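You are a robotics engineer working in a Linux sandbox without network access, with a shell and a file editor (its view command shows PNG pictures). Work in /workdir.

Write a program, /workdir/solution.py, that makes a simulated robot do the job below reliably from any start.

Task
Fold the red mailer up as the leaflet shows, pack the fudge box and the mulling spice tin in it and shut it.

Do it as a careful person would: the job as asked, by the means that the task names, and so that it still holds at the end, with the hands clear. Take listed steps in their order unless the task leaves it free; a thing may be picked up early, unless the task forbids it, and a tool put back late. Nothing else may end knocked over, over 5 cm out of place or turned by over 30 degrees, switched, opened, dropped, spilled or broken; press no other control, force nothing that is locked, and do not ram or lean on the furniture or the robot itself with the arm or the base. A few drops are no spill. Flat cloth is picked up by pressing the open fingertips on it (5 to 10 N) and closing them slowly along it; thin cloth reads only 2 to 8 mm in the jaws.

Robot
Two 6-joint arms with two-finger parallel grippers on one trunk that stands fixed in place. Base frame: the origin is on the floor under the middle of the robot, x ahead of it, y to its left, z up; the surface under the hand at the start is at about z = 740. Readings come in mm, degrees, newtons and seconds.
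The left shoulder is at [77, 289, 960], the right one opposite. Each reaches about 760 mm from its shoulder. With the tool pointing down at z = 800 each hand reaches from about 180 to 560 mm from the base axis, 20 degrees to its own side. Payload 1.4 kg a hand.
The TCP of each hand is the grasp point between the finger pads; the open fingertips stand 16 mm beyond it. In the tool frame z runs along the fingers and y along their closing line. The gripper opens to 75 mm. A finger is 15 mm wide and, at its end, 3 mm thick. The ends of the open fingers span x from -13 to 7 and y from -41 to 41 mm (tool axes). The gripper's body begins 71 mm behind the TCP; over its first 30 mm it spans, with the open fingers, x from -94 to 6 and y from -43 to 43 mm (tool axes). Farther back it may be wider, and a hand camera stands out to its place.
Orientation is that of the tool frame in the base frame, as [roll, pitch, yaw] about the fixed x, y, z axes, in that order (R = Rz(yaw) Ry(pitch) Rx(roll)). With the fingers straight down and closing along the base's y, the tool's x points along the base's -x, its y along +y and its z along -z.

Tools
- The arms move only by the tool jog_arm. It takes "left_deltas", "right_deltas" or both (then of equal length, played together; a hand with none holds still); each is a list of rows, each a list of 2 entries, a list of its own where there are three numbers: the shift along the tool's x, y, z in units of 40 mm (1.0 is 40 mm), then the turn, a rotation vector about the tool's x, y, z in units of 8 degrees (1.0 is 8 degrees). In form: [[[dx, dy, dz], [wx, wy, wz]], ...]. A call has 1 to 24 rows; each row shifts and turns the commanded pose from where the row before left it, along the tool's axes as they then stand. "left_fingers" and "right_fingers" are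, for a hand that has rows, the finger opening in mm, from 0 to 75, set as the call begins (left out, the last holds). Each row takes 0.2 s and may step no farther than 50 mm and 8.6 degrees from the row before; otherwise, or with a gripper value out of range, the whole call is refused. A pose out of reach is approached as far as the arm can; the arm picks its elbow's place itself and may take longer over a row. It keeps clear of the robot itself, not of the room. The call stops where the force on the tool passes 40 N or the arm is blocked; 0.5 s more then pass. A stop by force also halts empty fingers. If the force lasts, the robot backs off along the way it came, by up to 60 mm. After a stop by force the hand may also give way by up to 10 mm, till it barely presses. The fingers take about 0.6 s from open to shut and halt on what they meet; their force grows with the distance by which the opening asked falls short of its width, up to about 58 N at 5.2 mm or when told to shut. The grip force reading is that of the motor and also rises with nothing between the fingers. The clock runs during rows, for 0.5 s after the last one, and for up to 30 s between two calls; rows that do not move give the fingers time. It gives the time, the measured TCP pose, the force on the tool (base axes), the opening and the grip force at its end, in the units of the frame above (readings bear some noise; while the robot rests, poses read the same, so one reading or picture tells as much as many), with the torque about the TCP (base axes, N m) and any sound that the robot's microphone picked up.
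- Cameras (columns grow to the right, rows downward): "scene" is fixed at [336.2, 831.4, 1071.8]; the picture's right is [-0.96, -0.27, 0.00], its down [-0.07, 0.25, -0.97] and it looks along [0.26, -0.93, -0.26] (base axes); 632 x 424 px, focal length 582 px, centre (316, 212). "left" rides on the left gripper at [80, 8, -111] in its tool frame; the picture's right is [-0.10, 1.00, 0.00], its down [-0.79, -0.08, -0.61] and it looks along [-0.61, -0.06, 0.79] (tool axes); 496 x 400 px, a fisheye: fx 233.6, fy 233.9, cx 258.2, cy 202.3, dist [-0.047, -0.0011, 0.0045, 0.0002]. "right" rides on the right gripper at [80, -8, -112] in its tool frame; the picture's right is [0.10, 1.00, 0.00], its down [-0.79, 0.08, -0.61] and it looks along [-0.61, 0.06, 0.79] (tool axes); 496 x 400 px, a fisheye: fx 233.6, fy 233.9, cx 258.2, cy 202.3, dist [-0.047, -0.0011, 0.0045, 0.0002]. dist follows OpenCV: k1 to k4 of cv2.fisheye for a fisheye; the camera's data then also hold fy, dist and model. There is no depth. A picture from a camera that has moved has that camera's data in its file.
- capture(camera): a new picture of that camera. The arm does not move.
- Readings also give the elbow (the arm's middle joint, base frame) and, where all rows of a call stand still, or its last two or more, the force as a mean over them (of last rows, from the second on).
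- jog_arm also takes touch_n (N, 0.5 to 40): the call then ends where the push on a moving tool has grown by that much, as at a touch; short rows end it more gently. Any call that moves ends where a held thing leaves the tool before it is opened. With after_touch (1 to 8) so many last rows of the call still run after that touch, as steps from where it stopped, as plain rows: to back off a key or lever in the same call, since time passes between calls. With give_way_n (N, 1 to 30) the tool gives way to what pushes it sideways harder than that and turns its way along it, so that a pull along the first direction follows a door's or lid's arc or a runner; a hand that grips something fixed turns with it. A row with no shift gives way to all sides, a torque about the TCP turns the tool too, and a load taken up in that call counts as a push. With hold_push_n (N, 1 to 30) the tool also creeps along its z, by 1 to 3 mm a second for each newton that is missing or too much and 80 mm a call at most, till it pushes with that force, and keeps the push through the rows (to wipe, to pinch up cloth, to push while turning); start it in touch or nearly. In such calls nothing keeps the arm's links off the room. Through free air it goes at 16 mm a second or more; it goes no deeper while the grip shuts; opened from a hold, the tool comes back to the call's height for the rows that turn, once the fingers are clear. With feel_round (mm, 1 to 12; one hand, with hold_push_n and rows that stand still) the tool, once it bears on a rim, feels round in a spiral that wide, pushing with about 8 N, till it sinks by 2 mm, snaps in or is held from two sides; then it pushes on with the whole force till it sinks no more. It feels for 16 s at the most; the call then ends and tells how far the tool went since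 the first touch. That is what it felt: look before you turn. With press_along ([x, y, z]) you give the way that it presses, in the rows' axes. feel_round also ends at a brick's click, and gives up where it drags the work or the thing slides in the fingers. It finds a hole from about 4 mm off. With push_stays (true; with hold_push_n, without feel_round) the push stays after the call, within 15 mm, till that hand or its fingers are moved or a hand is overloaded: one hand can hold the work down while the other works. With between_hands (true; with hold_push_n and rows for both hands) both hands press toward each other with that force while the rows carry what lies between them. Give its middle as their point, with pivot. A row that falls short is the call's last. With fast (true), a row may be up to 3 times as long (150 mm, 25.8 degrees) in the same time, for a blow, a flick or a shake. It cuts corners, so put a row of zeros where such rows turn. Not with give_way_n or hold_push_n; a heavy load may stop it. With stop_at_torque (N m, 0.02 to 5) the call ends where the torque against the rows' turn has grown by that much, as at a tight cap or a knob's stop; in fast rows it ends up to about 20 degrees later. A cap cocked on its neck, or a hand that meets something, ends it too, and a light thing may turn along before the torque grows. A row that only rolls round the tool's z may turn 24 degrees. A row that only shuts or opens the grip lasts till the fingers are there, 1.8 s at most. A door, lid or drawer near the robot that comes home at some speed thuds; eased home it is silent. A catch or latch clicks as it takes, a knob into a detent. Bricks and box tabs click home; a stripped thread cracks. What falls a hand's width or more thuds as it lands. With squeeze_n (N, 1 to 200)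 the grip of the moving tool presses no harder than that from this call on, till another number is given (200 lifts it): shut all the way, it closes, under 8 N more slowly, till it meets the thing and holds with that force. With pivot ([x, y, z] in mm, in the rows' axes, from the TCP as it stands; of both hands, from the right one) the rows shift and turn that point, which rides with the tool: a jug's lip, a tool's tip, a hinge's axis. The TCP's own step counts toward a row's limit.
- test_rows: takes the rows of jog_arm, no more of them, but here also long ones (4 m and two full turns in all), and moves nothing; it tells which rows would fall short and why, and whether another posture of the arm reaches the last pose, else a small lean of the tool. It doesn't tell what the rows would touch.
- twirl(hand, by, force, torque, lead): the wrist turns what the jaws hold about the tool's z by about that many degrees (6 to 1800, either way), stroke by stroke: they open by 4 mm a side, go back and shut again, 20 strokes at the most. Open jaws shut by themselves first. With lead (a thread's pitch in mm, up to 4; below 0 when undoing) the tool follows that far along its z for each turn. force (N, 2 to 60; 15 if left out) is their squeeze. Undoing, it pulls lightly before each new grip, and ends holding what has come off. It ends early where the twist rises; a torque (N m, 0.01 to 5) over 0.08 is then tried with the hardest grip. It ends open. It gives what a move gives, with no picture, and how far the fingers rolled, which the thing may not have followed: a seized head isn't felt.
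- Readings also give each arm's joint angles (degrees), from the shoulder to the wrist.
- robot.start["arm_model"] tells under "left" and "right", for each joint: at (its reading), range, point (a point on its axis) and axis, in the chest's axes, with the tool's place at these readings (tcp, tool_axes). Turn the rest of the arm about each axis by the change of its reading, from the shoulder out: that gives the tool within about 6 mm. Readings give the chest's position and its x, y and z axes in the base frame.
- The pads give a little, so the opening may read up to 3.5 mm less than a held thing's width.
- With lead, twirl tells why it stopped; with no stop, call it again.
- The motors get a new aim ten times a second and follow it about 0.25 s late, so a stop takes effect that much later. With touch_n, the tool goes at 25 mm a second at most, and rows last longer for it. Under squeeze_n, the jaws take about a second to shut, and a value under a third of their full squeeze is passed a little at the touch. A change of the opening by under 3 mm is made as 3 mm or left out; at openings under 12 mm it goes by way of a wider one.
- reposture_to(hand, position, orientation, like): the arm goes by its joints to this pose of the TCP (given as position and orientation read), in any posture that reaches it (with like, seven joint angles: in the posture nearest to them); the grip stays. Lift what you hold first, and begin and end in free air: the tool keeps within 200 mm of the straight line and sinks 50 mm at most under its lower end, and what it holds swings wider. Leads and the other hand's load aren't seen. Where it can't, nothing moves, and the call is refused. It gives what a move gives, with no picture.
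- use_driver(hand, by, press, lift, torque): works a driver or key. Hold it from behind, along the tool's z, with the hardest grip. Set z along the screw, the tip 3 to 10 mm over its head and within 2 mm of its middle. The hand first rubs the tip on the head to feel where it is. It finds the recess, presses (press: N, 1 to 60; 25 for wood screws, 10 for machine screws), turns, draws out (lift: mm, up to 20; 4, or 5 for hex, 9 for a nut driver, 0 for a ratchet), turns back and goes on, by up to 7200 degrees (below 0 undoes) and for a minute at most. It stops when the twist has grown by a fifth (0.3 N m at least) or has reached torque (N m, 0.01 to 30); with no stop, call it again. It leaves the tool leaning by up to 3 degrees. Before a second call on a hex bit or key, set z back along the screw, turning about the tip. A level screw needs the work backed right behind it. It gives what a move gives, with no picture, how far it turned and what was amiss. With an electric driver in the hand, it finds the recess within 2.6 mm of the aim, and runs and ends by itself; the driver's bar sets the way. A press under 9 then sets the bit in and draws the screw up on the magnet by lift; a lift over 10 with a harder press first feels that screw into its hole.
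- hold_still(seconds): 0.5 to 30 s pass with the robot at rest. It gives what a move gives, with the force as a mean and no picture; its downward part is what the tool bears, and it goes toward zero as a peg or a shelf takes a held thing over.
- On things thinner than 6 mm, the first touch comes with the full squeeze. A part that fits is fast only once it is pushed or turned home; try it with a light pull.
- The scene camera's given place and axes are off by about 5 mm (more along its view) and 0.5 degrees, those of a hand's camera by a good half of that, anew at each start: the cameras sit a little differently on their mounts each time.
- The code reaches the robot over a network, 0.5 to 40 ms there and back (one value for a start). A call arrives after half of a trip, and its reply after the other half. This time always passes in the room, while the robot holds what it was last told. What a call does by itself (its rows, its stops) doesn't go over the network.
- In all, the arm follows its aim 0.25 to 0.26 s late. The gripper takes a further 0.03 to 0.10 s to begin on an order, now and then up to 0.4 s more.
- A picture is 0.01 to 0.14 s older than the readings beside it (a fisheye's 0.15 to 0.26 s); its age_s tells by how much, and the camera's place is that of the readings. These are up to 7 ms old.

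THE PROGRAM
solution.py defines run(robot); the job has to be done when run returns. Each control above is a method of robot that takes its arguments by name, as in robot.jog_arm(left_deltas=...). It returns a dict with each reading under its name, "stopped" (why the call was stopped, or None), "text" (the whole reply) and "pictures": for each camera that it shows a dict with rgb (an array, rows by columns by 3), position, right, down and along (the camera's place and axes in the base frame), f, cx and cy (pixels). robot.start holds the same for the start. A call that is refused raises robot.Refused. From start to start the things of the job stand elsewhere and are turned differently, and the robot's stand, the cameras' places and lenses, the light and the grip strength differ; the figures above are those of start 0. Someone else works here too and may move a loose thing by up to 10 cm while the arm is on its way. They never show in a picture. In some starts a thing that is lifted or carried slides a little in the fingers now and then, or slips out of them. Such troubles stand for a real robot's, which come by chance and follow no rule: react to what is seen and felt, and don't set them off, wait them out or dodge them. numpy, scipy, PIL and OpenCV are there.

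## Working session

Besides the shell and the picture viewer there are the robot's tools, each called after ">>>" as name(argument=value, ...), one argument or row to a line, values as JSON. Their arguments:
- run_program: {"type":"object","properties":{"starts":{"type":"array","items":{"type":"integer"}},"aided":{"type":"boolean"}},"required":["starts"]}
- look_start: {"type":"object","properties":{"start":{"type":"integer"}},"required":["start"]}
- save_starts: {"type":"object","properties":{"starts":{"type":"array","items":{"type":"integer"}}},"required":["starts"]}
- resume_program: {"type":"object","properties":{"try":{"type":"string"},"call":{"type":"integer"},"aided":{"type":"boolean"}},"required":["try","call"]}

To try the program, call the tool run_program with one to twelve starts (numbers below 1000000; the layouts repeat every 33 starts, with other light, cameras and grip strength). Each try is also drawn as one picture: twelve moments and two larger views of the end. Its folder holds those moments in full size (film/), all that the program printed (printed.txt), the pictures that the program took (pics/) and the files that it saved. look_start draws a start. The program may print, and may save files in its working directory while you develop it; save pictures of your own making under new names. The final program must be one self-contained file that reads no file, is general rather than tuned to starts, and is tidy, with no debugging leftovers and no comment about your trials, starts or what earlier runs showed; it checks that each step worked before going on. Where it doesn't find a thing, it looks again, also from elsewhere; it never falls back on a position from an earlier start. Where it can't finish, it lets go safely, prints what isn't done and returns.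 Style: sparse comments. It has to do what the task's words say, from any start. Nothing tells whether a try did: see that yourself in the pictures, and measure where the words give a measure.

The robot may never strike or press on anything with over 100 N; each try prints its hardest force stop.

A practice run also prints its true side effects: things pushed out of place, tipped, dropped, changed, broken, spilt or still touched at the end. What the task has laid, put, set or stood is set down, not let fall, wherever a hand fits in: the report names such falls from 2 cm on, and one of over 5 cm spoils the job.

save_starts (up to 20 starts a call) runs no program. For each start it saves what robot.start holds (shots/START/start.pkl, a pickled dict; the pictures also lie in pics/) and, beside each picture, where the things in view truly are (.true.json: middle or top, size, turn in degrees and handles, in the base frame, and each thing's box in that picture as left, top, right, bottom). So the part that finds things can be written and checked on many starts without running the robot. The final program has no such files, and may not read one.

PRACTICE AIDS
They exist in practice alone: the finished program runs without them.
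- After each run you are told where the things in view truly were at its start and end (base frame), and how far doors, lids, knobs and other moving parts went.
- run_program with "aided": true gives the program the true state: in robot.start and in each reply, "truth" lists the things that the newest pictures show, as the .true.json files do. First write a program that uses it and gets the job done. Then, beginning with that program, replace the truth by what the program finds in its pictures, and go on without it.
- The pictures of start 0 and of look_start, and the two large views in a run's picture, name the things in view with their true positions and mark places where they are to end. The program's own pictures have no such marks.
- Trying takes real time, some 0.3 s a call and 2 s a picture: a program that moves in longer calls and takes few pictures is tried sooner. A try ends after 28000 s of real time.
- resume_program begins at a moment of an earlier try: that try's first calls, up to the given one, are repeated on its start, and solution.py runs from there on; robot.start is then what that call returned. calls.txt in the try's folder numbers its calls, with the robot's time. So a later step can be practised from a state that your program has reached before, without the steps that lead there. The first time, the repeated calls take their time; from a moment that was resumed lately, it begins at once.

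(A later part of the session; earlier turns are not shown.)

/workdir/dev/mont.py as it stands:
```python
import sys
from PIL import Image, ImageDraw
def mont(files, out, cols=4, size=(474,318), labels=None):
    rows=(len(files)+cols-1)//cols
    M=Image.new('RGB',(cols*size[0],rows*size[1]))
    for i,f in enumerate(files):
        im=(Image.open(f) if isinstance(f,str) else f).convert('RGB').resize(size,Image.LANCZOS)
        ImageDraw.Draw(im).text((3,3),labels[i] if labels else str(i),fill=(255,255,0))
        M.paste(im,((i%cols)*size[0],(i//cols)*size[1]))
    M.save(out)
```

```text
The mailer is folded, packed and shut.

start 132018: the program ran to its end; ended at 750 s after 441 calls; force stops 1, the hardest at 40 N; side effects: none; picture: runs/105_start132018/film.png
truly, at the start (base frame, mm): red mailer middle [416.0, 15.0, 741.0], turned 114.0 degrees; fudge box middle [670.0, 291.0, 749.0], turned 177.0 degrees; red mailer inside top [413.0, 13.0, 743.0], turned 114.0 degrees; mulling spice tin middle [621.0, -313.0, 749.0], turned -75.0 degrees; red mailer right inner wall middle [338.0, 193.0, 741.0], turned to 0.0 degrees (shut 90.0, open 0.0); red mailer right wall top middle [352.0, 161.0, 741.0], turned to 0.0 degrees (shut 90.0, open 0.0); red mailer left lid wing middle [298.0, -152.0, 741.0], turned to 0.0 degrees (shut 90.0, open 0.0); red mailer right outer wall middle [366.0, 129.0, 741.0], turned to -0.0 degrees (shut 90.0, open 0.0); red mailer right front ear middle [450.0, 155.0, 741.0], turned to -0.0 degrees (shut 90.0, open 0.0); red mailer left back ear middle [383.0, -125.0, 741.0], turned to 0.0 degrees (shut 90.0, open 0.0)
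truly, at the end (base frame, mm): red mailer middle [383.0, 0.0, 741.0], turned -91.0 degrees; fudge box middle [385.0, 4.0, 752.0], turned 91.0 degrees; red mailer inside top [387.0, 0.0, 743.0], turned -91.0 degrees; mulling spice tin middle [383.0, 5.0, 770.0], turned 90.0 degrees; red mailer right wall top middle [381.0, -90.0, 805.0], turned to 90.4 degrees (shut 90.0, open 0.0); red mailer left wall top middle [385.0, 91.0, 804.0], turned to 90.7 degrees (shut 90.0, open 0.0); red mailer right outer wall middle [381.0, -93.0, 773.0], turned to 89.6 degrees (shut 90.0, open 0.0); red mailer left outer wall middle [385.0, 94.0, 773.0], turned to 89.6 degrees (shut 90.0, open 0.0); red mailer right inner wall middle [381.0, -86.0, 773.0], turned to 89.0 degrees (shut 90.0, open 0.0); red mailer left inner wall middle [385.0, 87.0, 773.0], turned to 88.6 degrees (shut 90.0, open 0.0); red mailer left lid wing middle [385.0, 81.0, 779.0], turned to 94.3 degrees (shut 90.0, open 0.0); red mailer lid middle [383.0, 0.0, 802.0], turned to 91.2 degrees (shut 90.0, open 0.0); red mailer front wall middle [326.0, 1.0, 773.0], turned to 89.2 degrees (shut 90.0, open 0.0); red mailer tuck flap middle [329.0, 1.0, 772.0], turned to 88.4 degrees (shut 90.0, open 0.0); red mailer back wall middle [439.0, -1.0, 773.0], turned to 91.2 degrees (shut 90.0, open 0.0)
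truly, parts that move: red mailer right inner wall turns from 90 (shut) to 0 (open) degrees: 0 at the start, 0 to 99.3 on the way, 89 at the end; red mailer right wall top turns from 90 (shut) to 0 (open) degrees: 0 at the start, 0 to 99.3 on the way, 90.4 at the end; red mailer left lid wing turns from 90 (shut) to 0 (open) degrees: 0 at the start, 0 to 172 on the way, 94.3 at the end; red mailer right outer wall turns from 90 (shut) to 0 (open) degrees: -0 at the start, -0 to 90.4 on the way, 89.6 at the end; red mailer right front ear turns from 90 (shut) to 0 (open) degrees: -0 at the start, -8.3 to 172 on the way, 89.5 at the end; red mailer left back ear turns from 90 (shut) to 0 (open) degrees: 0 at the start, -77.4 to 161 on the way, 89.5 at the end; red mailer right back ear turns from 90 (shut) to 0 (open) degrees: 0 at the start, -77.4 to 171.1 on the way, 89.5 at the end; red mailer right lid wing turns from 90 (shut) to 0 (open) degrees: 0 at the start, -0.5 to 172 on the way, 94.4 at the end
The mailer is folded, packed and shut.

start 132019: the program ran to its end; ended at 775 s after 449 calls; force stops 0; side effects: none; picture: runs/105_start132019/film.png
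truly, at the start (base frame, mm): red mailer middle [333.0, 66.0, 741.0], turned -84.0 degrees; fudge box middle [272.0, 343.0, 749.0], turned -165.0 degrees; red mailer inside top [337.0, 66.0, 743.0], turned -84.0 degrees; mulling spice tin middle [518.0, -111.0, 749.0], turned -170.0 degrees; red mailer left inner wall middle [312.0, 259.0, 741.0], turned to 0.0 degrees (shut 90.0, open 0.0); red mailer left wall top middle [315.0, 224.0, 741.0], turned to 0.0 degrees (shut 90.0, open 0.0); red mailer left outer wall middle [319.0, 190.0, 741.0], turned to -0.0 degrees (shut 90.0, open 0.0); red mailer left back ear middle [406.0, 190.0, 741.0], turned to 0.0 degrees (shut 90.0, open 0.0); red mailer left front ear middle [234.0, 170.0, 741.0], turned to -0.0 degrees (shut 90.0, open 0.0); red mailer left lid wing middle [495.0, 190.0, 741.0], turned to 0.0 degrees (shut 90.0, open 0.0); red mailer back wall middle [421.0, 75.0, 741.0], turned to -0.0 degrees (shut 90.0, open 0.0); red mailer front wall middle [246.0, 56.0, 741.0], turned to 0.0 degrees (shut 90.0, open 0.0); red mailer lid middle [507.0, 85.0, 741.0], turned to -0.0 degrees (shut 90.0, open 0.0); red mailer right inner wall middle [355.0, -127.0, 741.0], turned to 0.0 degrees (shut 90.0, open 0.0); red mailer right wall top middle [351.0, -93.0, 741.0], turned to 0.0 degrees (shut 90.0, open 0.0); red mailer tuck flap middle [589.0, 94.0, 741.0], turned to -0.0 degrees (shut 90.0, open 0.0)
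truly, at the end (base frame, mm): red mailer middle [393.0, -7.0, 741.0], turned -91.0 degrees; red mailer inside top [397.0, -7.0, 743.0], turned -91.0 degrees; mulling spice tin middle [397.0, -6.0, 770.0], turned -90.0 degrees; red mailer right wall top middle [392.0, -98.0, 804.0], turned to 91.2 degrees (shut 90.0, open 0.0); red mailer left wall top middle [394.0, 83.0, 805.0], turned to 90.0 degrees (shut 90.0, open 0.0); red mailer right outer wall middle [392.0, -101.0, 773.0], turned to 89.6 degrees (shut 90.0, open 0.0); red mailer right inner wall middle [392.0, -94.0, 773.0], turned to 88.2 degrees (shut 90.0, open 0.0); red mailer left outer wall middle [395.0, 86.0, 773.0], turned to 89.6 degrees (shut 90.0, open 0.0); red mailer left inner wall middle [394.0, 79.0, 774.0], turned to 89.3 degrees (shut 90.0, open 0.0); red mailer left lid wing middle [395.0, 73.0, 779.0], turned to 94.2 degrees (shut 90.0, open 0.0); red mailer front wall middle [336.0, -7.0, 773.0], turned to 89.2 degrees (shut 90.0, open 0.0); red mailer lid middle [394.0, -7.0, 802.0], turned to 91.2 degrees (shut 90.0, open 0.0); red mailer tuck flap middle [339.0, -7.0, 772.0], turned to 88.4 degrees (shut 90.0, open 0.0); red mailer back wall middle [449.0, -8.0, 773.0], turned to 91.2 degrees (shut 90.0, open 0.0)
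truly, parts that move: red mailer left inner wall turns from 90 (shut) to 0 (open) degrees: 0 at the start, 0 to 110.2 on the way, 89.3 at the end; red mailer left wall top turns from 90 (shut) to 0 (open) degrees: 0 at the start, -0.1 to 98.9 on the way, 90 at the end; red mailer left outer wall turns from 90 (shut) to 0 (open) degrees: -0 at the start, -0 to 90.4 on the way, 89.6 at the end; red mailer left back ear turns from 90 (shut) to 0 (open) degrees: 0 at the start, -77 to 161.7 on the way, 89.5 at the end; red mailer left front ear turns from 90 (shut) to 0 (open) degrees: -0 at the start, -8.3 to 172 on the way, 89.5 at the end; red mailer left lid wing turns from 90 (shut) to 0 (open) degrees: 0 at the start, 0 to 172 on the way, 94.2 at the end; red mailer back wall turns from 90 (shut) to 0 (open) degrees: -0 at the start, -0 to 160.9 on the way, 91.2 at the end; red mailer front wall turns from 90 (shut) to 0 (open) degrees: 0 at the start, 0 to 141.6 on the way, 89.2 at the end
The mailer is folded, packed and shut.

start 132021: the program ran to its end; ended at 735 s after 436 calls; force stops 0; side effects: none; picture: runs/105_start132021/film.png
truly, at the start (base frame, mm): red mailer middle [329.0, 63.0, 741.0], turned -110.0 degrees; fudge box middle [459.0, 344.0, 749.0], turned 77.0 degrees; red mailer inside top [332.0, 61.0, 743.0], turned -110.0 degrees; mulling spice tin middle [395.0, -332.0, 749.0], turned 81.0 degrees; red mailer right wall top middle [274.0, -88.0, 741.0], turned to 0.0 degrees (shut 90.0, open 0.0); red mailer right outer wall middle [286.0, -55.0, 741.0], turned to -0.0 degrees (shut 90.0, open 0.0); red mailer right inner wall middle [262.0, -120.0, 741.0], turned to 0.0 degrees (shut 90.0, open 0.0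); red mailer right front ear middle [208.0, -16.0, 741.0], turned to -0.0 degrees (shut 90.0, open 0.0); red mailer right back ear middle [371.0, -75.0, 741.0], turned to 0.0 degrees (shut 90.0, open 0.0); red mailer front wall middle [246.0, 93.0, 741.0], turned to 0.0 degrees (shut 90.0, open 0.0); red mailer back wall middle [412.0, 32.0, 741.0], turned to -0.0 degrees (shut 90.0, open 0.0); red mailer right lid wing middle [457.0, -96.0, 741.0], turned to 0.0 degrees (shut 90.0, open 0.0); red mailer lid middle [493.0, 3.0, 741.0], turned to -0.0 degrees (shut 90.0, open 0.0); red mailer left front ear middle [287.0, 200.0, 741.0], turned to -0.0 degrees (shut 90.0, open 0.0); red mailer left outer wall middle [371.0, 180.0, 741.0], turned to -0.0 degrees (shut 90.0, open 0.0); red mailer left back ear middle [449.0, 141.0, 741.0], turned to 0.0 degrees (shut 90.0, open 0.0)
truly, at the end (base frame, mm): red mailer middle [392.0, -5.0, 741.0], turned -91.0 degrees; red mailer inside top [396.0, -6.0, 743.0], turned -91.0 degrees; mulling spice tin middle [396.0, -2.0, 770.0], turned -90.0 degrees; red mailer right wall top middle [391.0, -96.0, 804.0], turned to 90.7 degrees (shut 90.0, open 0.0); red mailer right outer wall middle [391.0, -99.0, 773.0], turned to 89.6 degrees (shut 90.0, open 0.0); red mailer left wall top middle [393.0, 85.0, 804.0], turned to 91.6 degrees (shut 90.0, open 0.0); red mailer right inner wall middle [391.0, -92.0, 773.0], turned to 88.6 degrees (shut 90.0, open 0.0); red mailer left outer wall middle [394.0, 88.0, 773.0], turned to 89.6 degrees (shut 90.0, open 0.0); red mailer left inner wall middle [393.0, 81.0, 773.0], turned to 87.7 degrees (shut 90.0, open 0.0); red mailer left lid wing middle [394.0, 75.0, 779.0], turned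 to 94.7 degrees (shut 90.0, open 0.0); red mailer lid middle [393.0, -5.0, 802.0], turned to 91.2 degrees (shut 90.0, open 0.0); red mailer front wall middle [335.0, -5.0, 773.0], turned to 89.2 degrees (shut 90.0, open 0.0); red mailer tuck flap middle [338.0, -5.0, 772.0], turned to 88.4 degrees (shut 90.0, open 0.0); red mailer back wall middle [448.0, -6.0, 773.0], turned to 91.2 degrees (shut 90.0, open 0.0)
truly, parts that move: red mailer right wall top turns from 90 (shut) to 0 (open) degrees: 0 at the start, -0.1 to 99.2 on the way, 90.7 at the end; red mailer right outer wall turns from 90 (shut) to 0 (open) degrees: -0 at the start, -0 to 90.4 on the way, 89.6 at the end; red mailer right inner wall turns from 90 (shut) to 0 (open) degrees: 0 at the start, 0 to 108.8 on the way, 88.6 at the end; red mailer right front ear turns from 90 (shut) to 0 (open) degrees: -0 at the start, -7.8 to 172 on the way, 89.5 at the end; red mailer right back ear turns from 90 (shut) to 0 (open) degrees: 0 at the start, -76.6 to 168.8 on the way, 89.5 at the end; red mailer front wall turns from 90 (shut) to 0 (open) degrees: 0 at the start, 0 to 141.3 on the way, 89.2 at the end; red mailer back wall turns from 90 (shut) to 0 (open) degrees: -0 at the start, -0.2 to 160.8 on the way, 91.2 at the end; red mailer right lid wing turns from 90 (shut) to 0 (open) degrees: 0 at the start, 0 to 172 on the way, 94.2 at the end
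The mailer is folded, packed and shut.

start 132024: the program ran to its end; ended at 759 s after 450 calls; force stops 0; side effects: none; picture: runs/105_start132024/film.png
truly, at the start (base frame, mm): red mailer middle [369.0, 59.0, 741.0], turned -117.0 degrees; fudge box middle [632.0, 348.0, 749.0], turned 104.0 degrees; red mailer inside top [373.0, 57.0, 743.0], turned -117.0 degrees; mulling spice tin middle [447.0, -246.0, 749.0], turned -109.0 degrees; red mailer right wall top middle [297.0, -84.0, 741.0], turned to 0.0 degrees (shut 90.0, open 0.0); red mailer right outer wall middle [312.0, -53.0, 741.0], turned to -0.0 degrees (shut 90.0, open 0.0); red mailer right inner wall middle [281.0, -114.0, 741.0], turned to 0.0 degrees (shut 90.0, open 0.0); red mailer right back ear middle [394.0, -83.0, 741.0], turned to 0.0 degrees (shut 90.0, open 0.0); red mailer right front ear middle [240.0, -5.0, 741.0], turned to -0.0 degrees (shut 90.0, open 0.0); red mailer right lid wing middle [477.0, -114.0, 741.0], turned to 0.0 degrees (shut 90.0, open 0.0); red mailer back wall middle [448.0, 19.0, 741.0], turned to -0.0 degrees (shut 90.0, open 0.0); red mailer front wall middle [291.0, 98.0, 741.0], turned to 0.0 degrees (shut 90.0, open 0.0); red mailer lid middle [525.0, -20.0, 741.0], turned to -0.0 degrees (shut 90.0, open 0.0); red mailer left back ear middle [498.0, 122.0, 741.0], turned to 0.0 degrees (shut 90.0, open 0.0); red mailer tuck flap middle [598.0, -58.0, 741.0], turned to -0.0 degrees (shut 90.0, open 0.0); red mailer left outer wall middle [426.0, 170.0, 741.0], turned to -0.0 degrees (shut 90.0, open 0.0)
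truly, at the end (base frame, mm): red mailer middle [403.0, -3.0, 741.0], turned -92.0 degrees; fudge box middle [405.0, -6.0, 752.0], turned 89.0 degrees; red mailer inside top [407.0, -3.0, 743.0], turned -92.0 degrees; mulling spice tin middle [403.0, -6.0, 770.0], turned 89.0 degrees; red mailer right wall top middle [401.0, -93.0, 804.0], turned to 91.0 degrees (shut 90.0, open 0.0); red mailer left wall top middle [406.0, 88.0, 805.0], turned to 89.8 degrees (shut 90.0, open 0.0); red mailer right outer wall middle [401.0, -96.0, 773.0], turned to 89.6 degrees (shut 90.0, open 0.0); red mailer left outer wall middle [406.0, 91.0, 773.0], turned to 89.6 degrees (shut 90.0, open 0.0); red mailer right inner wall middle [401.0, -89.0, 773.0], turned to 88.3 degrees (shut 90.0, open 0.0); red mailer left inner wall middle [406.0, 84.0, 774.0], turned to 89.5 degrees (shut 90.0, open 0.0); red mailer left lid wing middle [407.0, 77.0, 779.0], turned to 94.6 degrees (shut 90.0, open 0.0); red mailer front wall middle [347.0, -1.0, 773.0], turned to 89.2 degrees (shut 90.0, open 0.0); red mailer lid middle [404.0, -3.0, 802.0], turned to 91.2 degrees (shut 90.0, open 0.0); red mailer tuck flap middle [350.0, -1.0, 772.0], turned to 88.4 degrees (shut 90.0, open 0.0); red mailer back wall middle [459.0, -4.0, 773.0], turned to 91.2 degrees (shut 90.0, open 0.0)
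truly, parts that move: red mailer right wall top turns from 90 (shut) to 0 (open) degrees: 0 at the start, -0.1 to 99.2 on the way, 91 at the end; red mailer right outer wall turns from 90 (shut) to 0 (open) degrees: -0 at the start, -0 to 90.4 on the way, 89.6 at the end; red mailer right inner wall turns from 90 (shut) to 0 (open) degrees: 0 at the start, 0 to 104 on the way, 88.3 at the end; red mailer right back ear turns from 90 (shut) to 0 (open) degrees: 0 at the start, -75.7 to 172 on the way, 89.5 at the end; red mailer right front ear turns from 90 (shut) to 0 (open) degrees: -0 at the start, -8.8 to 172 on the way, 89.5 at the end; red mailer right lid wing turns from 90 (shut) to 0 (open) degrees: 0 at the start, 0 to 172 on the way, 94.7 at the end; red mailer back wall turns from 90 (shut) to 0 (open) degrees: -0 at the start, -0 to 160.5 on the way, 91.2 at the end; red mailer front wall turns from 90 (shut) to 0 (open) degrees: 0 at the start, 0 to 141.9 on the way, 89.2 at the end
The mailer is folded, packed and shut.

start 132025: the program ran to its end; ended at 756 s after 453 calls; force stops 0; side effects: none; picture: runs/105_start132025/film.png
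truly, at the start (base frame, mm): red mailer middle [390.0, -30.0, 741.0], turned -142.0 degrees; fudge box middle [333.0, 250.0, 749.0], turned 141.0 degrees; red mailer inside top [393.0, -33.0, 743.0], turned -142.0 degrees; mulling spice tin middle [439.0, -365.0, 749.0], turned 174.0 degrees; red mailer right lid wing middle [413.0, -232.0, 741.0], turned to 0.0 degrees (shut 90.0, open 0.0); red mailer left front ear middle [429.0, 109.0, 741.0], turned to -0.0 degrees (shut 90.0, open 0.0); red mailer right back ear middle [352.0, -168.0, 741.0], turned to 0.0 degrees (shut 90.0, open 0.0); red mailer right inner wall middle [236.0, -148.0, 741.0], turned to 0.0 degrees (shut 90.0, open 0.0); red mailer right wall top middle [263.0, -127.0, 741.0], turned to 0.0 degrees (shut 90.0, open 0.0)
truly, at the end (base frame, mm): red mailer middle [390.0, -8.0, 741.0], turned -92.0 degrees; fudge box middle [392.0, -14.0, 752.0], turned 88.0 degrees; red mailer inside top [394.0, -8.0, 743.0], turned -92.0 degrees; mulling spice tin middle [392.0, -11.0, 770.0], turned -92.0 degrees; red mailer right wall top middle [387.0, -98.0, 804.0], turned to 90.6 degrees (shut 90.0, open 0.0); red mailer left wall top middle [394.0, 82.0, 805.0], turned to 90.2 degrees (shut 90.0, open 0.0); red mailer right outer wall middle [387.0, -101.0, 773.0], turned to 89.6 degrees (shut 90.0, open 0.0); red mailer right inner wall middle [387.0, -94.0, 773.0], turned to 88.7 degrees (shut 90.0, open 0.0); red mailer left outer wall middle [394.0, 86.0, 773.0], turned to 89.6 degrees (shut 90.0, open 0.0); red mailer left inner wall middle [394.0, 78.0, 774.0], turned to 89.2 degrees (shut 90.0, open 0.0); red mailer left lid wing middle [394.0, 72.0, 779.0], turned to 94.1 degrees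 (shut 90.0, open 0.0); red mailer lid middle [391.0, -8.0, 802.0], turned to 91.2 degrees (shut 90.0, open 0.0); red mailer front wall middle [333.0, -6.0, 773.0], turned to 89.2 degrees (shut 90.0, open 0.0); red mailer tuck flap middle [336.0, -6.0, 772.0], turned to 88.4 degrees (shut 90.0, open 0.0); red mailer back wall middle [446.0, -10.0, 773.0], turned to 91.2 degrees (shut 90.0, open 0.0)
truly, parts that move: red mailer right lid wing turns from 90 (shut) to 0 (open) degrees: 0 at the start, 0 to 172 on the way, 94.8 at the end; red mailer left front ear turns from 90 (shut) to 0 (open) degrees: -0 at the start, -8.4 to 172 on the way, 89.5 at the end; red mailer right back ear turns from 90 (shut) to 0 (open) degrees: 0 at the start, -76.3 to 172 on the way, 89.5 at the end; red mailer right inner wall turns from 90 (shut) to 0 (open) degrees: 0 at the start, 0 to 106.6 on the way, 88.7 at the end; red mailer right wall top turns from 90 (shut) to 0 (open) degrees: 0 at the start, -0.1 to 99.2 on the way, 90.6 at the end; red mailer front wall turns from 90 (shut) to 0 (open) degrees: 0 at the start, 0 to 141.7 on the way, 89.2 at the end; red mailer left wall top turns from 90 (shut) to 0 (open) degrees: 0 at the start, 0 to 98.2 on the way, 90.2 at the end; red mailer left inner wall turns from 90 (shut) to 0 (open) degrees: 0 at the start, 0 to 110.1 on the way, 89.2 at the end
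The mailer is folded, packed and shut.

start 132026: the program ran to its end; ended at 792 s after 472 calls; force stops 0; side effects: none; picture: runs/105_start132026/film.png
truly, at the start (base frame, mm): red mailer middle [417.0, -93.0, 741.0], turned -55.0 degrees; fudge box middle [417.0, 361.0, 749.0], turned 21.0 degrees; red mailer inside top [421.0, -90.0, 743.0], turned -55.0 degrees; mulling spice tin middle [474.0, -400.0, 749.0], turned -73.0 degrees; red mailer front wall middle [345.0, -143.0, 741.0], turned to 0.0 degrees (shut 90.0, open 0.0); red mailer left front ear middle [280.0, -48.0, 741.0], turned to -0.0 degrees (shut 90.0, open 0.0); red mailer right front ear middle [412.0, -236.0, 741.0], turned to -0.0 degrees (shut 90.0, open 0.0); red mailer left outer wall middle [346.0, 10.0, 741.0], turned to -0.0 degrees (shut 90.0, open 0.0); red mailer left wall top middle [326.0, 39.0, 741.0], turned to 0.0 degrees (shut 90.0, open 0.0); red mailer right outer wall middle [489.0, -195.0, 741.0], turned to -0.0 degrees (shut 90.0, open 0.0); red mailer left inner wall middle [306.0, 67.0, 741.0], turned to 0.0 degrees (shut 90.0, open 0.0); red mailer back wall middle [490.0, -42.0, 741.0], turned to -0.0 degrees (shut 90.0, open 0.0); red mailer right wall top middle [509.0, -224.0, 741.0], turned to 0.0 degrees (shut 90.0, open 0.0); red mailer left back ear middle [423.0, 51.0, 741.0], turned to 0.0 degrees (shut 90.0, open 0.0); red mailer right inner wall middle [528.0, -252.0, 741.0], turned to 0.0 degrees (shut 90.0, open 0.0); red mailer right back ear middle [554.0, -137.0, 741.0], turned to 0.0 degrees (shut 90.0, open 0.0)
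truly, at the end (base frame, mm): red mailer middle [388.0, -1.0, 741.0], turned -92.0 degrees; fudge box middle [392.0, -4.0, 752.0], turned -91.0 degrees; red mailer inside top [392.0, -2.0, 743.0], turned -92.0 degrees; mulling spice tin middle [389.0, -3.0, 770.0], turned 87.0 degrees; red mailer right wall top middle [385.0, -92.0, 805.0], turned to 89.7 degrees (shut 90.0, open 0.0); red mailer left wall top middle [390.0, 89.0, 805.0], turned to 89.9 degrees (shut 90.0, open 0.0); red mailer right outer wall middle [385.0, -95.0, 773.0], turned to 89.6 degrees (shut 90.0, open 0.0); red mailer right inner wall middle [385.0, -88.0, 774.0], turned to 89.6 degrees (shut 90.0, open 0.0); red mailer left outer wall middle [390.0, 92.0, 773.0], turned to 89.6 degrees (shut 90.0, open 0.0); red mailer left inner wall middle [390.0, 85.0, 774.0], turned to 89.4 degrees (shut 90.0, open 0.0); red mailer left lid wing middle [391.0, 79.0, 779.0], turned to 94.2 degrees (shut 90.0, open 0.0); red mailer lid middle [388.0, -1.0, 802.0], turned to 91.2 degrees (shut 90.0, open 0.0); red mailer front wall middle [331.0, 0.0, 773.0], turned to 89.2 degrees (shut 90.0, open 0.0); red mailer tuck flap middle [334.0, 0.0, 772.0], turned to 88.4 degrees (shut 90.0, open 0.0); red mailer back wall middle [443.0, -3.0, 773.0], turned to 91.2 degrees (shut 90.0, open 0.0)
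truly, parts that move: red mailer front wall turns from 90 (shut) to 0 (open) degrees: 0 at the start, 0 to 142.8 on the way, 89.2 at the end; red mailer left front ear turns from 90 (shut) to 0 (open) degrees: -0 at the start, -10.7 to 172 on the way, 89.5 at the end; red mailer right front ear turns from 90 (shut) to 0 (open) degrees: -0 at the start, -10.8 to 172 on the way, 89.5 at the end; red mailer left outer wall turns from 90 (shut) to 0 (open) degrees: -0 at the start, -1 to 90.4 on the way, 89.6 at the end; red mailer left wall top turns from 90 (shut) to 0 (open) degrees: 0 at the start, -0.1 to 98.5 on the way, 89.9 at the end; red mailer right outer wall turns from 90 (shut) to 0 (open) degrees: -0 at the start, -0 to 90.4 on the way, 89.6 at the end; red mailer left inner wall turns from 90 (shut) to 0 (open) degrees: 0 at the start, 0 to 99.9 on the way, 89.4 at the end; red mailer back wall turns from 90 (shut) to 0 (open) degrees: -0 at the start, -0 to 161.1 on the way, 91.2 at the end
The mailer is folded, packed and shut.

start 132029: the program ran to its end; ended at 986 s after 577 calls; force stops 0; side effects: none; picture: runs/105_start132029/film.png
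truly, at the start (base frame, mm): red mailer middle [555.0, 67.0, 741.0], turned 75.0 degrees; fudge box middle [550.0, 338.0, 749.0], turned 58.0 degrees; red mailer inside top [552.0, 68.0, 743.0], turned 75.0 degrees; mulling spice tin middle [697.0, -209.0, 749.0], turned 116.0 degrees; red mailer right lid wing middle [414.0, 214.0, 741.0], turned to 0.0 degrees (shut 90.0, open 0.0); red mailer tuck flap middle [307.0, 134.0, 741.0], turned to -0.0 degrees (shut 90.0, open 0.0); red mailer left inner wall middle [505.0, -120.0, 741.0], turned to 0.0 degrees (shut 90.0, open 0.0)
truly, at the end (base frame, mm): red mailer middle [387.0, 5.0, 741.0], turned -91.0 degrees; fudge box middle [391.0, 11.0, 752.0], turned -92.0 degrees; red mailer inside top [391.0, 5.0, 743.0], turned -91.0 degrees; mulling spice tin middle [389.0, 13.0, 770.0], turned 89.0 degrees; red mailer right wall top middle [385.0, -85.0, 804.0], turned to 90.6 degrees (shut 90.0, open 0.0); red mailer left wall top middle [390.0, 95.0, 805.0], turned to 89.6 degrees (shut 90.0, open 0.0); red mailer right outer wall middle [385.0, -89.0, 773.0], turned to 89.6 degrees (shut 90.0, open 0.0); red mailer left outer wall middle [390.0, 98.0, 773.0], turned to 89.6 degrees (shut 90.0, open 0.0); red mailer right inner wall middle [386.0, -82.0, 773.0], turned to 88.8 degrees (shut 90.0, open 0.0); red mailer left inner wall middle [389.0, 91.0, 774.0], turned to 89.7 degrees (shut 90.0, open 0.0); red mailer left lid wing middle [390.0, 85.0, 779.0], turned to 94.2 degrees (shut 90.0, open 0.0); red mailer front wall middle [331.0, 6.0, 773.0], turned to 89.3 degrees (shut 90.0, open 0.0); red mailer lid middle [388.0, 5.0, 802.0], turned to 91.3 degrees (shut 90.0, open 0.0); red mailer tuck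 flap middle [334.0, 6.0, 772.0], turned to 88.3 degrees (shut 90.0, open 0.0); red mailer back wall middle [443.0, 4.0, 773.0], turned to 91.1 degrees (shut 90.0, open 0.0)
truly, parts that move: red mailer right lid wing turns from 90 (shut) to 0 (open) degrees: 0 at the start, -0.7 to 172 on the way, 94.5 at the end; red mailer tuck flap turns from 90 (shut) to 0 (open) degrees: -0 at the start, -0 to 116.8 on the way, 88.3 at the end; red mailer left inner wall turns from 90 (shut) to 0 (open) degrees: 0 at the start, -0.4 to 105.1 on the way, 89.7 at the end; red mailer right back ear turns from 90 (shut) to 0 (open) degrees: 0 at the start, -73.9 to 171.8 on the way, 89.5 at the end; red mailer lid turns from 90 (shut) to 0 (open) degrees: -0 at the start, -30.6 to 91.3 on the way, 91.3 at the end; red mailer back wall turns from 90 (shut) to 0 (open) degrees: -0 at the start, -0 to 160 on the way, 91.1 at the end; red mailer right inner wall turns from 90 (shut) to 0 (open) degrees: 0 at the start, 0 to 109 on the way, 88.8 at the end; red mailer right wall top turns from 90 (shut) to 0 (open) degrees: 0 at the start, 0 to 99.2 on the way, 90.6 at the end
The mailer is folded, packed and shut.

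start 132030: the program ran to its end; ended at 692 s after 404 calls; force stops 0; side effects: none; picture: runs/105_start132030/film.png
truly, at the start (base frame, mm): red mailer middle [363.0, -114.0, 741.0], turned 26.0 degrees; fudge box middle [442.0, 259.0, 749.0], turned 31.0 degrees; red mailer inside top [361.0, -111.0, 743.0], turned 26.0 degrees; mulling spice tin middle [499.0, -446.0, 749.0], turned -73.0 degrees; red mailer tuck flap middle [250.0, 117.0, 741.0], turned to -0.0 degrees (shut 90.0, open 0.0); red mailer right lid wing middle [381.0, 89.0, 741.0], turned to 0.0 degrees (shut 90.0, open 0.0); red mailer left front ear middle [297.0, -243.0, 741.0], turned to -0.0 degrees (shut 90.0, open 0.0); red mailer lid middle [286.0, 42.0, 741.0], turned to -0.0 degrees (shut 90.0, open 0.0); red mailer left inner wall middle [188.0, -200.0, 741.0], turned to -0.0 degrees (shut 90.0, open 0.0)
truly, at the end (base frame, mm): red mailer middle [395.0, 0.0, 741.0], turned -91.0 degrees; fudge box middle [396.0, -2.0, 752.0], turned -92.0 degrees; red mailer inside top [399.0, 0.0, 743.0], turned -91.0 degrees; mulling spice tin middle [394.0, -1.0, 770.0], turned 88.0 degrees; red mailer right wall top middle [393.0, -90.0, 805.0], turned to 90.1 degrees (shut 90.0, open 0.0); red mailer right outer wall middle [393.0, -93.0, 773.0], turned to 89.6 degrees (shut 90.0, open 0.0); red mailer left wall top middle [397.0, 90.0, 804.0], turned to 91.3 degrees (shut 90.0, open 0.0); red mailer right inner wall middle [393.0, -86.0, 774.0], turned to 89.2 degrees (shut 90.0, open 0.0); red mailer left outer wall middle [397.0, 94.0, 773.0], turned to 89.6 degrees (shut 90.0, open 0.0); red mailer left inner wall middle [397.0, 87.0, 773.0], turned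 to 88.1 degrees (shut 90.0, open 0.0); red mailer left lid wing middle [398.0, 81.0, 779.0], turned to 94.1 degrees (shut 90.0, open 0.0); red mailer lid middle [395.0, 0.0, 802.0], turned to 91.2 degrees (shut 90.0, open 0.0); red mailer front wall middle [338.0, 2.0, 773.0], turned to 89.2 degrees (shut 90.0, open 0.0); red mailer tuck flap middle [341.0, 2.0, 772.0], turned to 88.4 degrees (shut 90.0, open 0.0); red mailer back wall middle [451.0, -1.0, 773.0], turned to 91.2 degrees (shut 90.0, open 0.0)
truly, parts that move: red mailer tuck flap turns from 90 (shut) to 0 (open) degrees: -0 at the start, -0.2 to 113.6 on the way, 88.4 at the end; red mailer right lid wing turns from 90 (shut) to 0 (open) degrees: 0 at the start, -1 to 172 on the way, 94.2 at the end; red mailer left front ear turns from 90 (shut) to 0 (open) degrees: -0 at the start, -8.1 to 172 on the way, 89.5 at the end; red mailer lid turns from 90 (shut) to 0 (open) degrees: -0 at the start, -31.6 to 91.2 on the way, 91.2 at the end; red mailer left inner wall turns from 90 (shut) to 0 (open) degrees: -0 at the start, -0.1 to 98.4 on the way, 88.1 at the end; red mailer right back ear turns from 90 (shut) to 0 (open) degrees: 0 at the start, -78 to 170.4 on the way, 89.5 at the end; red mailer left lid wing turns from 90 (shut) to 0 (open) degrees: 0 at the start, 0 to 172 on the way, 94.1 at the end; red mailer left wall top turns from 90 (shut) to 0 (open) degrees: -0 at the start, -0.1 to 99 on the way, 91.3 at the end
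The mailer is folded, packed and shut.

start 132032: the program ran to its end; ended at 807 s after 473 calls; force stops 0; side effects: none; picture: runs/105_start132032/film.png
truly, at the start (base frame, mm): red mailer middle [363.0, -140.0, 741.0], turned -94.0 degrees; fudge box middle [520.0, 217.0, 749.0], turned -169.0 degrees; red mailer inside top [367.0, -140.0, 743.0], turned -94.0 degrees; mulling spice tin middle [510.0, -356.0, 749.0], turned 50.0 degrees; red mailer right inner wall middle [349.0, -334.0, 741.0], turned to 0.0 degrees (shut 90.0, open 0.0); red mailer right wall top middle [351.0, -299.0, 741.0], turned to 0.0 degrees (shut 90.0, open 0.0); red mailer right outer wall middle [354.0, -265.0, 741.0], turned to -0.0 degrees (shut 90.0, open 0.0); red mailer right front ear middle [268.0, -248.0, 741.0], turned to -0.0 degrees (shut 90.0, open 0.0); red mailer left inner wall middle [376.0, 54.0, 741.0], turned to 0.0 degrees (shut 90.0, open 0.0); red mailer right back ear middle [441.0, -261.0, 741.0], turned to 0.0 degrees (shut 90.0, open 0.0); red mailer left wall top middle [374.0, 20.0, 741.0], turned to 0.0 degrees (shut 90.0, open 0.0)
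truly, at the end (base frame, mm): red mailer middle [391.0, -9.0, 741.0], turned -91.0 degrees; fudge box middle [391.0, -5.0, 752.0], turned 90.0 degrees; red mailer inside top [395.0, -9.0, 743.0], turned -91.0 degrees; mulling spice tin middle [389.0, -2.0, 770.0], turned 89.0 degrees; red mailer right wall top middle [389.0, -99.0, 804.0], turned to 91.3 degrees (shut 90.0, open 0.0); red mailer right outer wall middle [389.0, -102.0, 773.0], turned to 89.6 degrees (shut 90.0, open 0.0); red mailer left wall top middle [393.0, 82.0, 805.0], turned to 89.6 degrees (shut 90.0, open 0.0); red mailer right inner wall middle [389.0, -95.0, 773.0], turned to 88.1 degrees (shut 90.0, open 0.0); red mailer left outer wall middle [393.0, 85.0, 773.0], turned to 89.6 degrees (shut 90.0, open 0.0); red mailer left inner wall middle [393.0, 78.0, 774.0], turned to 89.7 degrees (shut 90.0, open 0.0); red mailer left lid wing middle [393.0, 72.0, 779.0], turned to 94.4 degrees (shut 90.0, open 0.0); red mailer lid middle [391.0, -9.0, 802.0], turned to 91.3 degrees (shut 90.0, open 0.0); red mailer front wall middle [334.0, -7.0, 773.0], turned to 89.2 degrees (shut 90.0, open 0.0); red mailer tuck flap middle [337.0, -8.0, 772.0], turned to 88.3 degrees (shut 90.0, open 0.0); red mailer back wall middle [447.0, -10.0, 773.0], turned to 91.1 degrees (shut 90.0, open 0.0)
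truly, parts that move: red mailer right inner wall turns from 90 (shut) to 0 (open) degrees: 0 at the start, 0 to 109.5 on the way, 88.1 at the end; red mailer right wall top turns from 90 (shut) to 0 (open) degrees: 0 at the start, -0.1 to 99.3 on the way, 91.3 at the end; red mailer right outer wall turns from 90 (shut) to 0 (open) degrees: -0 at the start, -0 to 90.4 on the way, 89.6 at the end; red mailer right front ear turns from 90 (shut) to 0 (open) degrees: -0 at the start, -8.9 to 172 on the way, 89.5 at the end; red mailer left inner wall turns from 90 (shut) to 0 (open) degrees: 0 at the start, 0 to 110.2 on the way, 89.7 at the end; red mailer right back ear turns from 90 (shut) to 0 (open) degrees: 0 at the start, -78.3 to 169.6 on the way, 89.5 at the end; red mailer left wall top turns from 90 (shut) to 0 (open) degrees: 0 at the start, 0 to 99.1 on the way, 89.6 at the end; red mailer left front ear turns from 90 (shut) to 0 (open) degrees: -0 at the start, -8.9 to 172 on the way, 89.5 at the end
The mailer is folded, packed and shut.
```

```bash
cd /workdir && md5sum solution.py runs/105_start132005/solution.py && python - <<'E'
import sys,glob,os; sys.path.insert(0,'dev')
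from mont import mont
from PIL import Image
for d in sorted(glob.glob('runs/105_start*')):
    fs=sorted(glob.glob(d+'/pics/*.png'))[3:]
    s=''.join(os.path.basename(f).split('_')[1][0] for f in fs)
    L=[l.split() for l in open(d+'/calls.txt')]
    print(d[-6:], s[:30], '...', s[-32:], len(s), [l[0] for l in L if l[3]=='reposture_to'][::2])
fs=[]
for n in ('132019','132021'):
    fs+=sorted(glob.glob(f'runs/105_start{n}/pics/*.png'))[-20:-16]
mont([Image.open(f).convert('RGB').point(lambda v:int(255*(v/255)**.75)) for f in fs],'dev/a.png',4,(250,202),[f[14:20]+' '+f.split('/')[-1][:5] for f in fs])
E
```

```text
c0fc9f037ec45c77d3aee913d2591360  solution.py
c0fc9f037ec45c77d3aee913d2591360  runs/105_start132005/solution.py
132005 lrlllrrrllrrrrlrrlrrlrrrrrlrlr ... lllllllrrrrllrrlrrlllrrrrrrrrrrr 79 []
132009 lrllllrrrrllrrrrlrrlrrlrrlrrrr ... llllllllrrrrllrrlrrlllrrrrrrrrrr 81 ['267', '271', '307', '311']
132012 lrllllrrrrllrrrrlrrlrrlrrlrrlr ... llllllllrrrrllrrlrrlllrrrrrrrrrr 84 ['456']
132018 lrllllrrrrllrrrrrlrrlrrlrrlrrl ... llllllllrrrrllrrlrrlllrrrrrrrrrr 84 ['106', '257', '296']
132019 lrllllrrrrllrrrrlrrlrrlrrrrrll ... lllllllrrrrllrrlrrlllrrrrrrrrrrr 80 ['254']
132021 lrllllrrrrllrrrrlrrlrrlrrrrrll ... llllllllrrrrllrrlrrlllrrrrrrrrrr 77 []
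132024 lrllllrrrrlllrrrrlrrlrrlrrlrrr ... llllllllrrrrllrrlrrlllrrrrrrrrrr 81 ['257', '296']
132025 lrllllrrrrlllrrrrlrrlrrlrrlrrl ... llllllllrrrrllrrlrrlllrrrrrrrrrr 84 ['250', '254', '297']
132026 lrlllrrrrllrrrrlrrlrrlrrrrrllr ... lllllrrrrrllrrlrrlllrrrrrrrrrrrr 80 ['244', '248', '298', '458']
132029 lrllllrrllrrrrrlrrlrrlrrlrrlrr ... lllllllrrrrllrrlrrlllrrrrrrrrrrr 98 ['390']
132030 lrlllrrrllrrlrrlrrrrrlllrrlrrl ... llllllllrrrrllrrlrrlllrrrrrrrrrr 71 ['222']
132032 lrllrrrrllrrrrlrrlrrlrrlrrrrrl ... llllllllrrrrllrrlrrlllrrrrrrrrrr 81 []
```

View /workdir/dev/a.png

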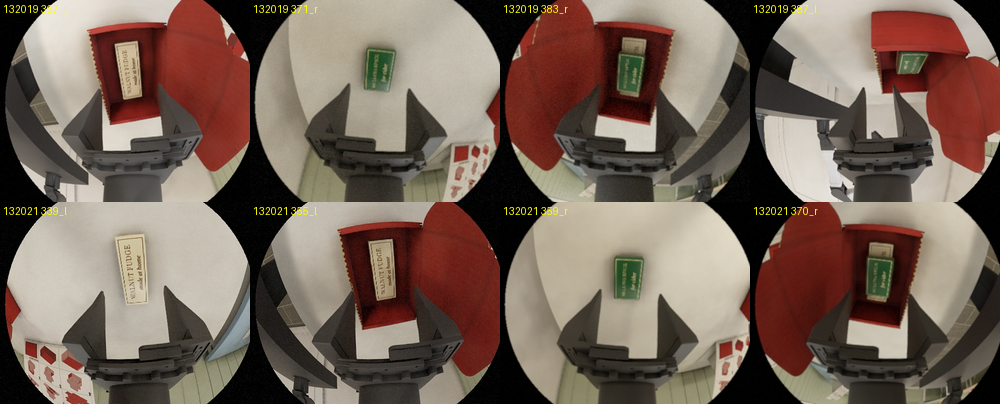

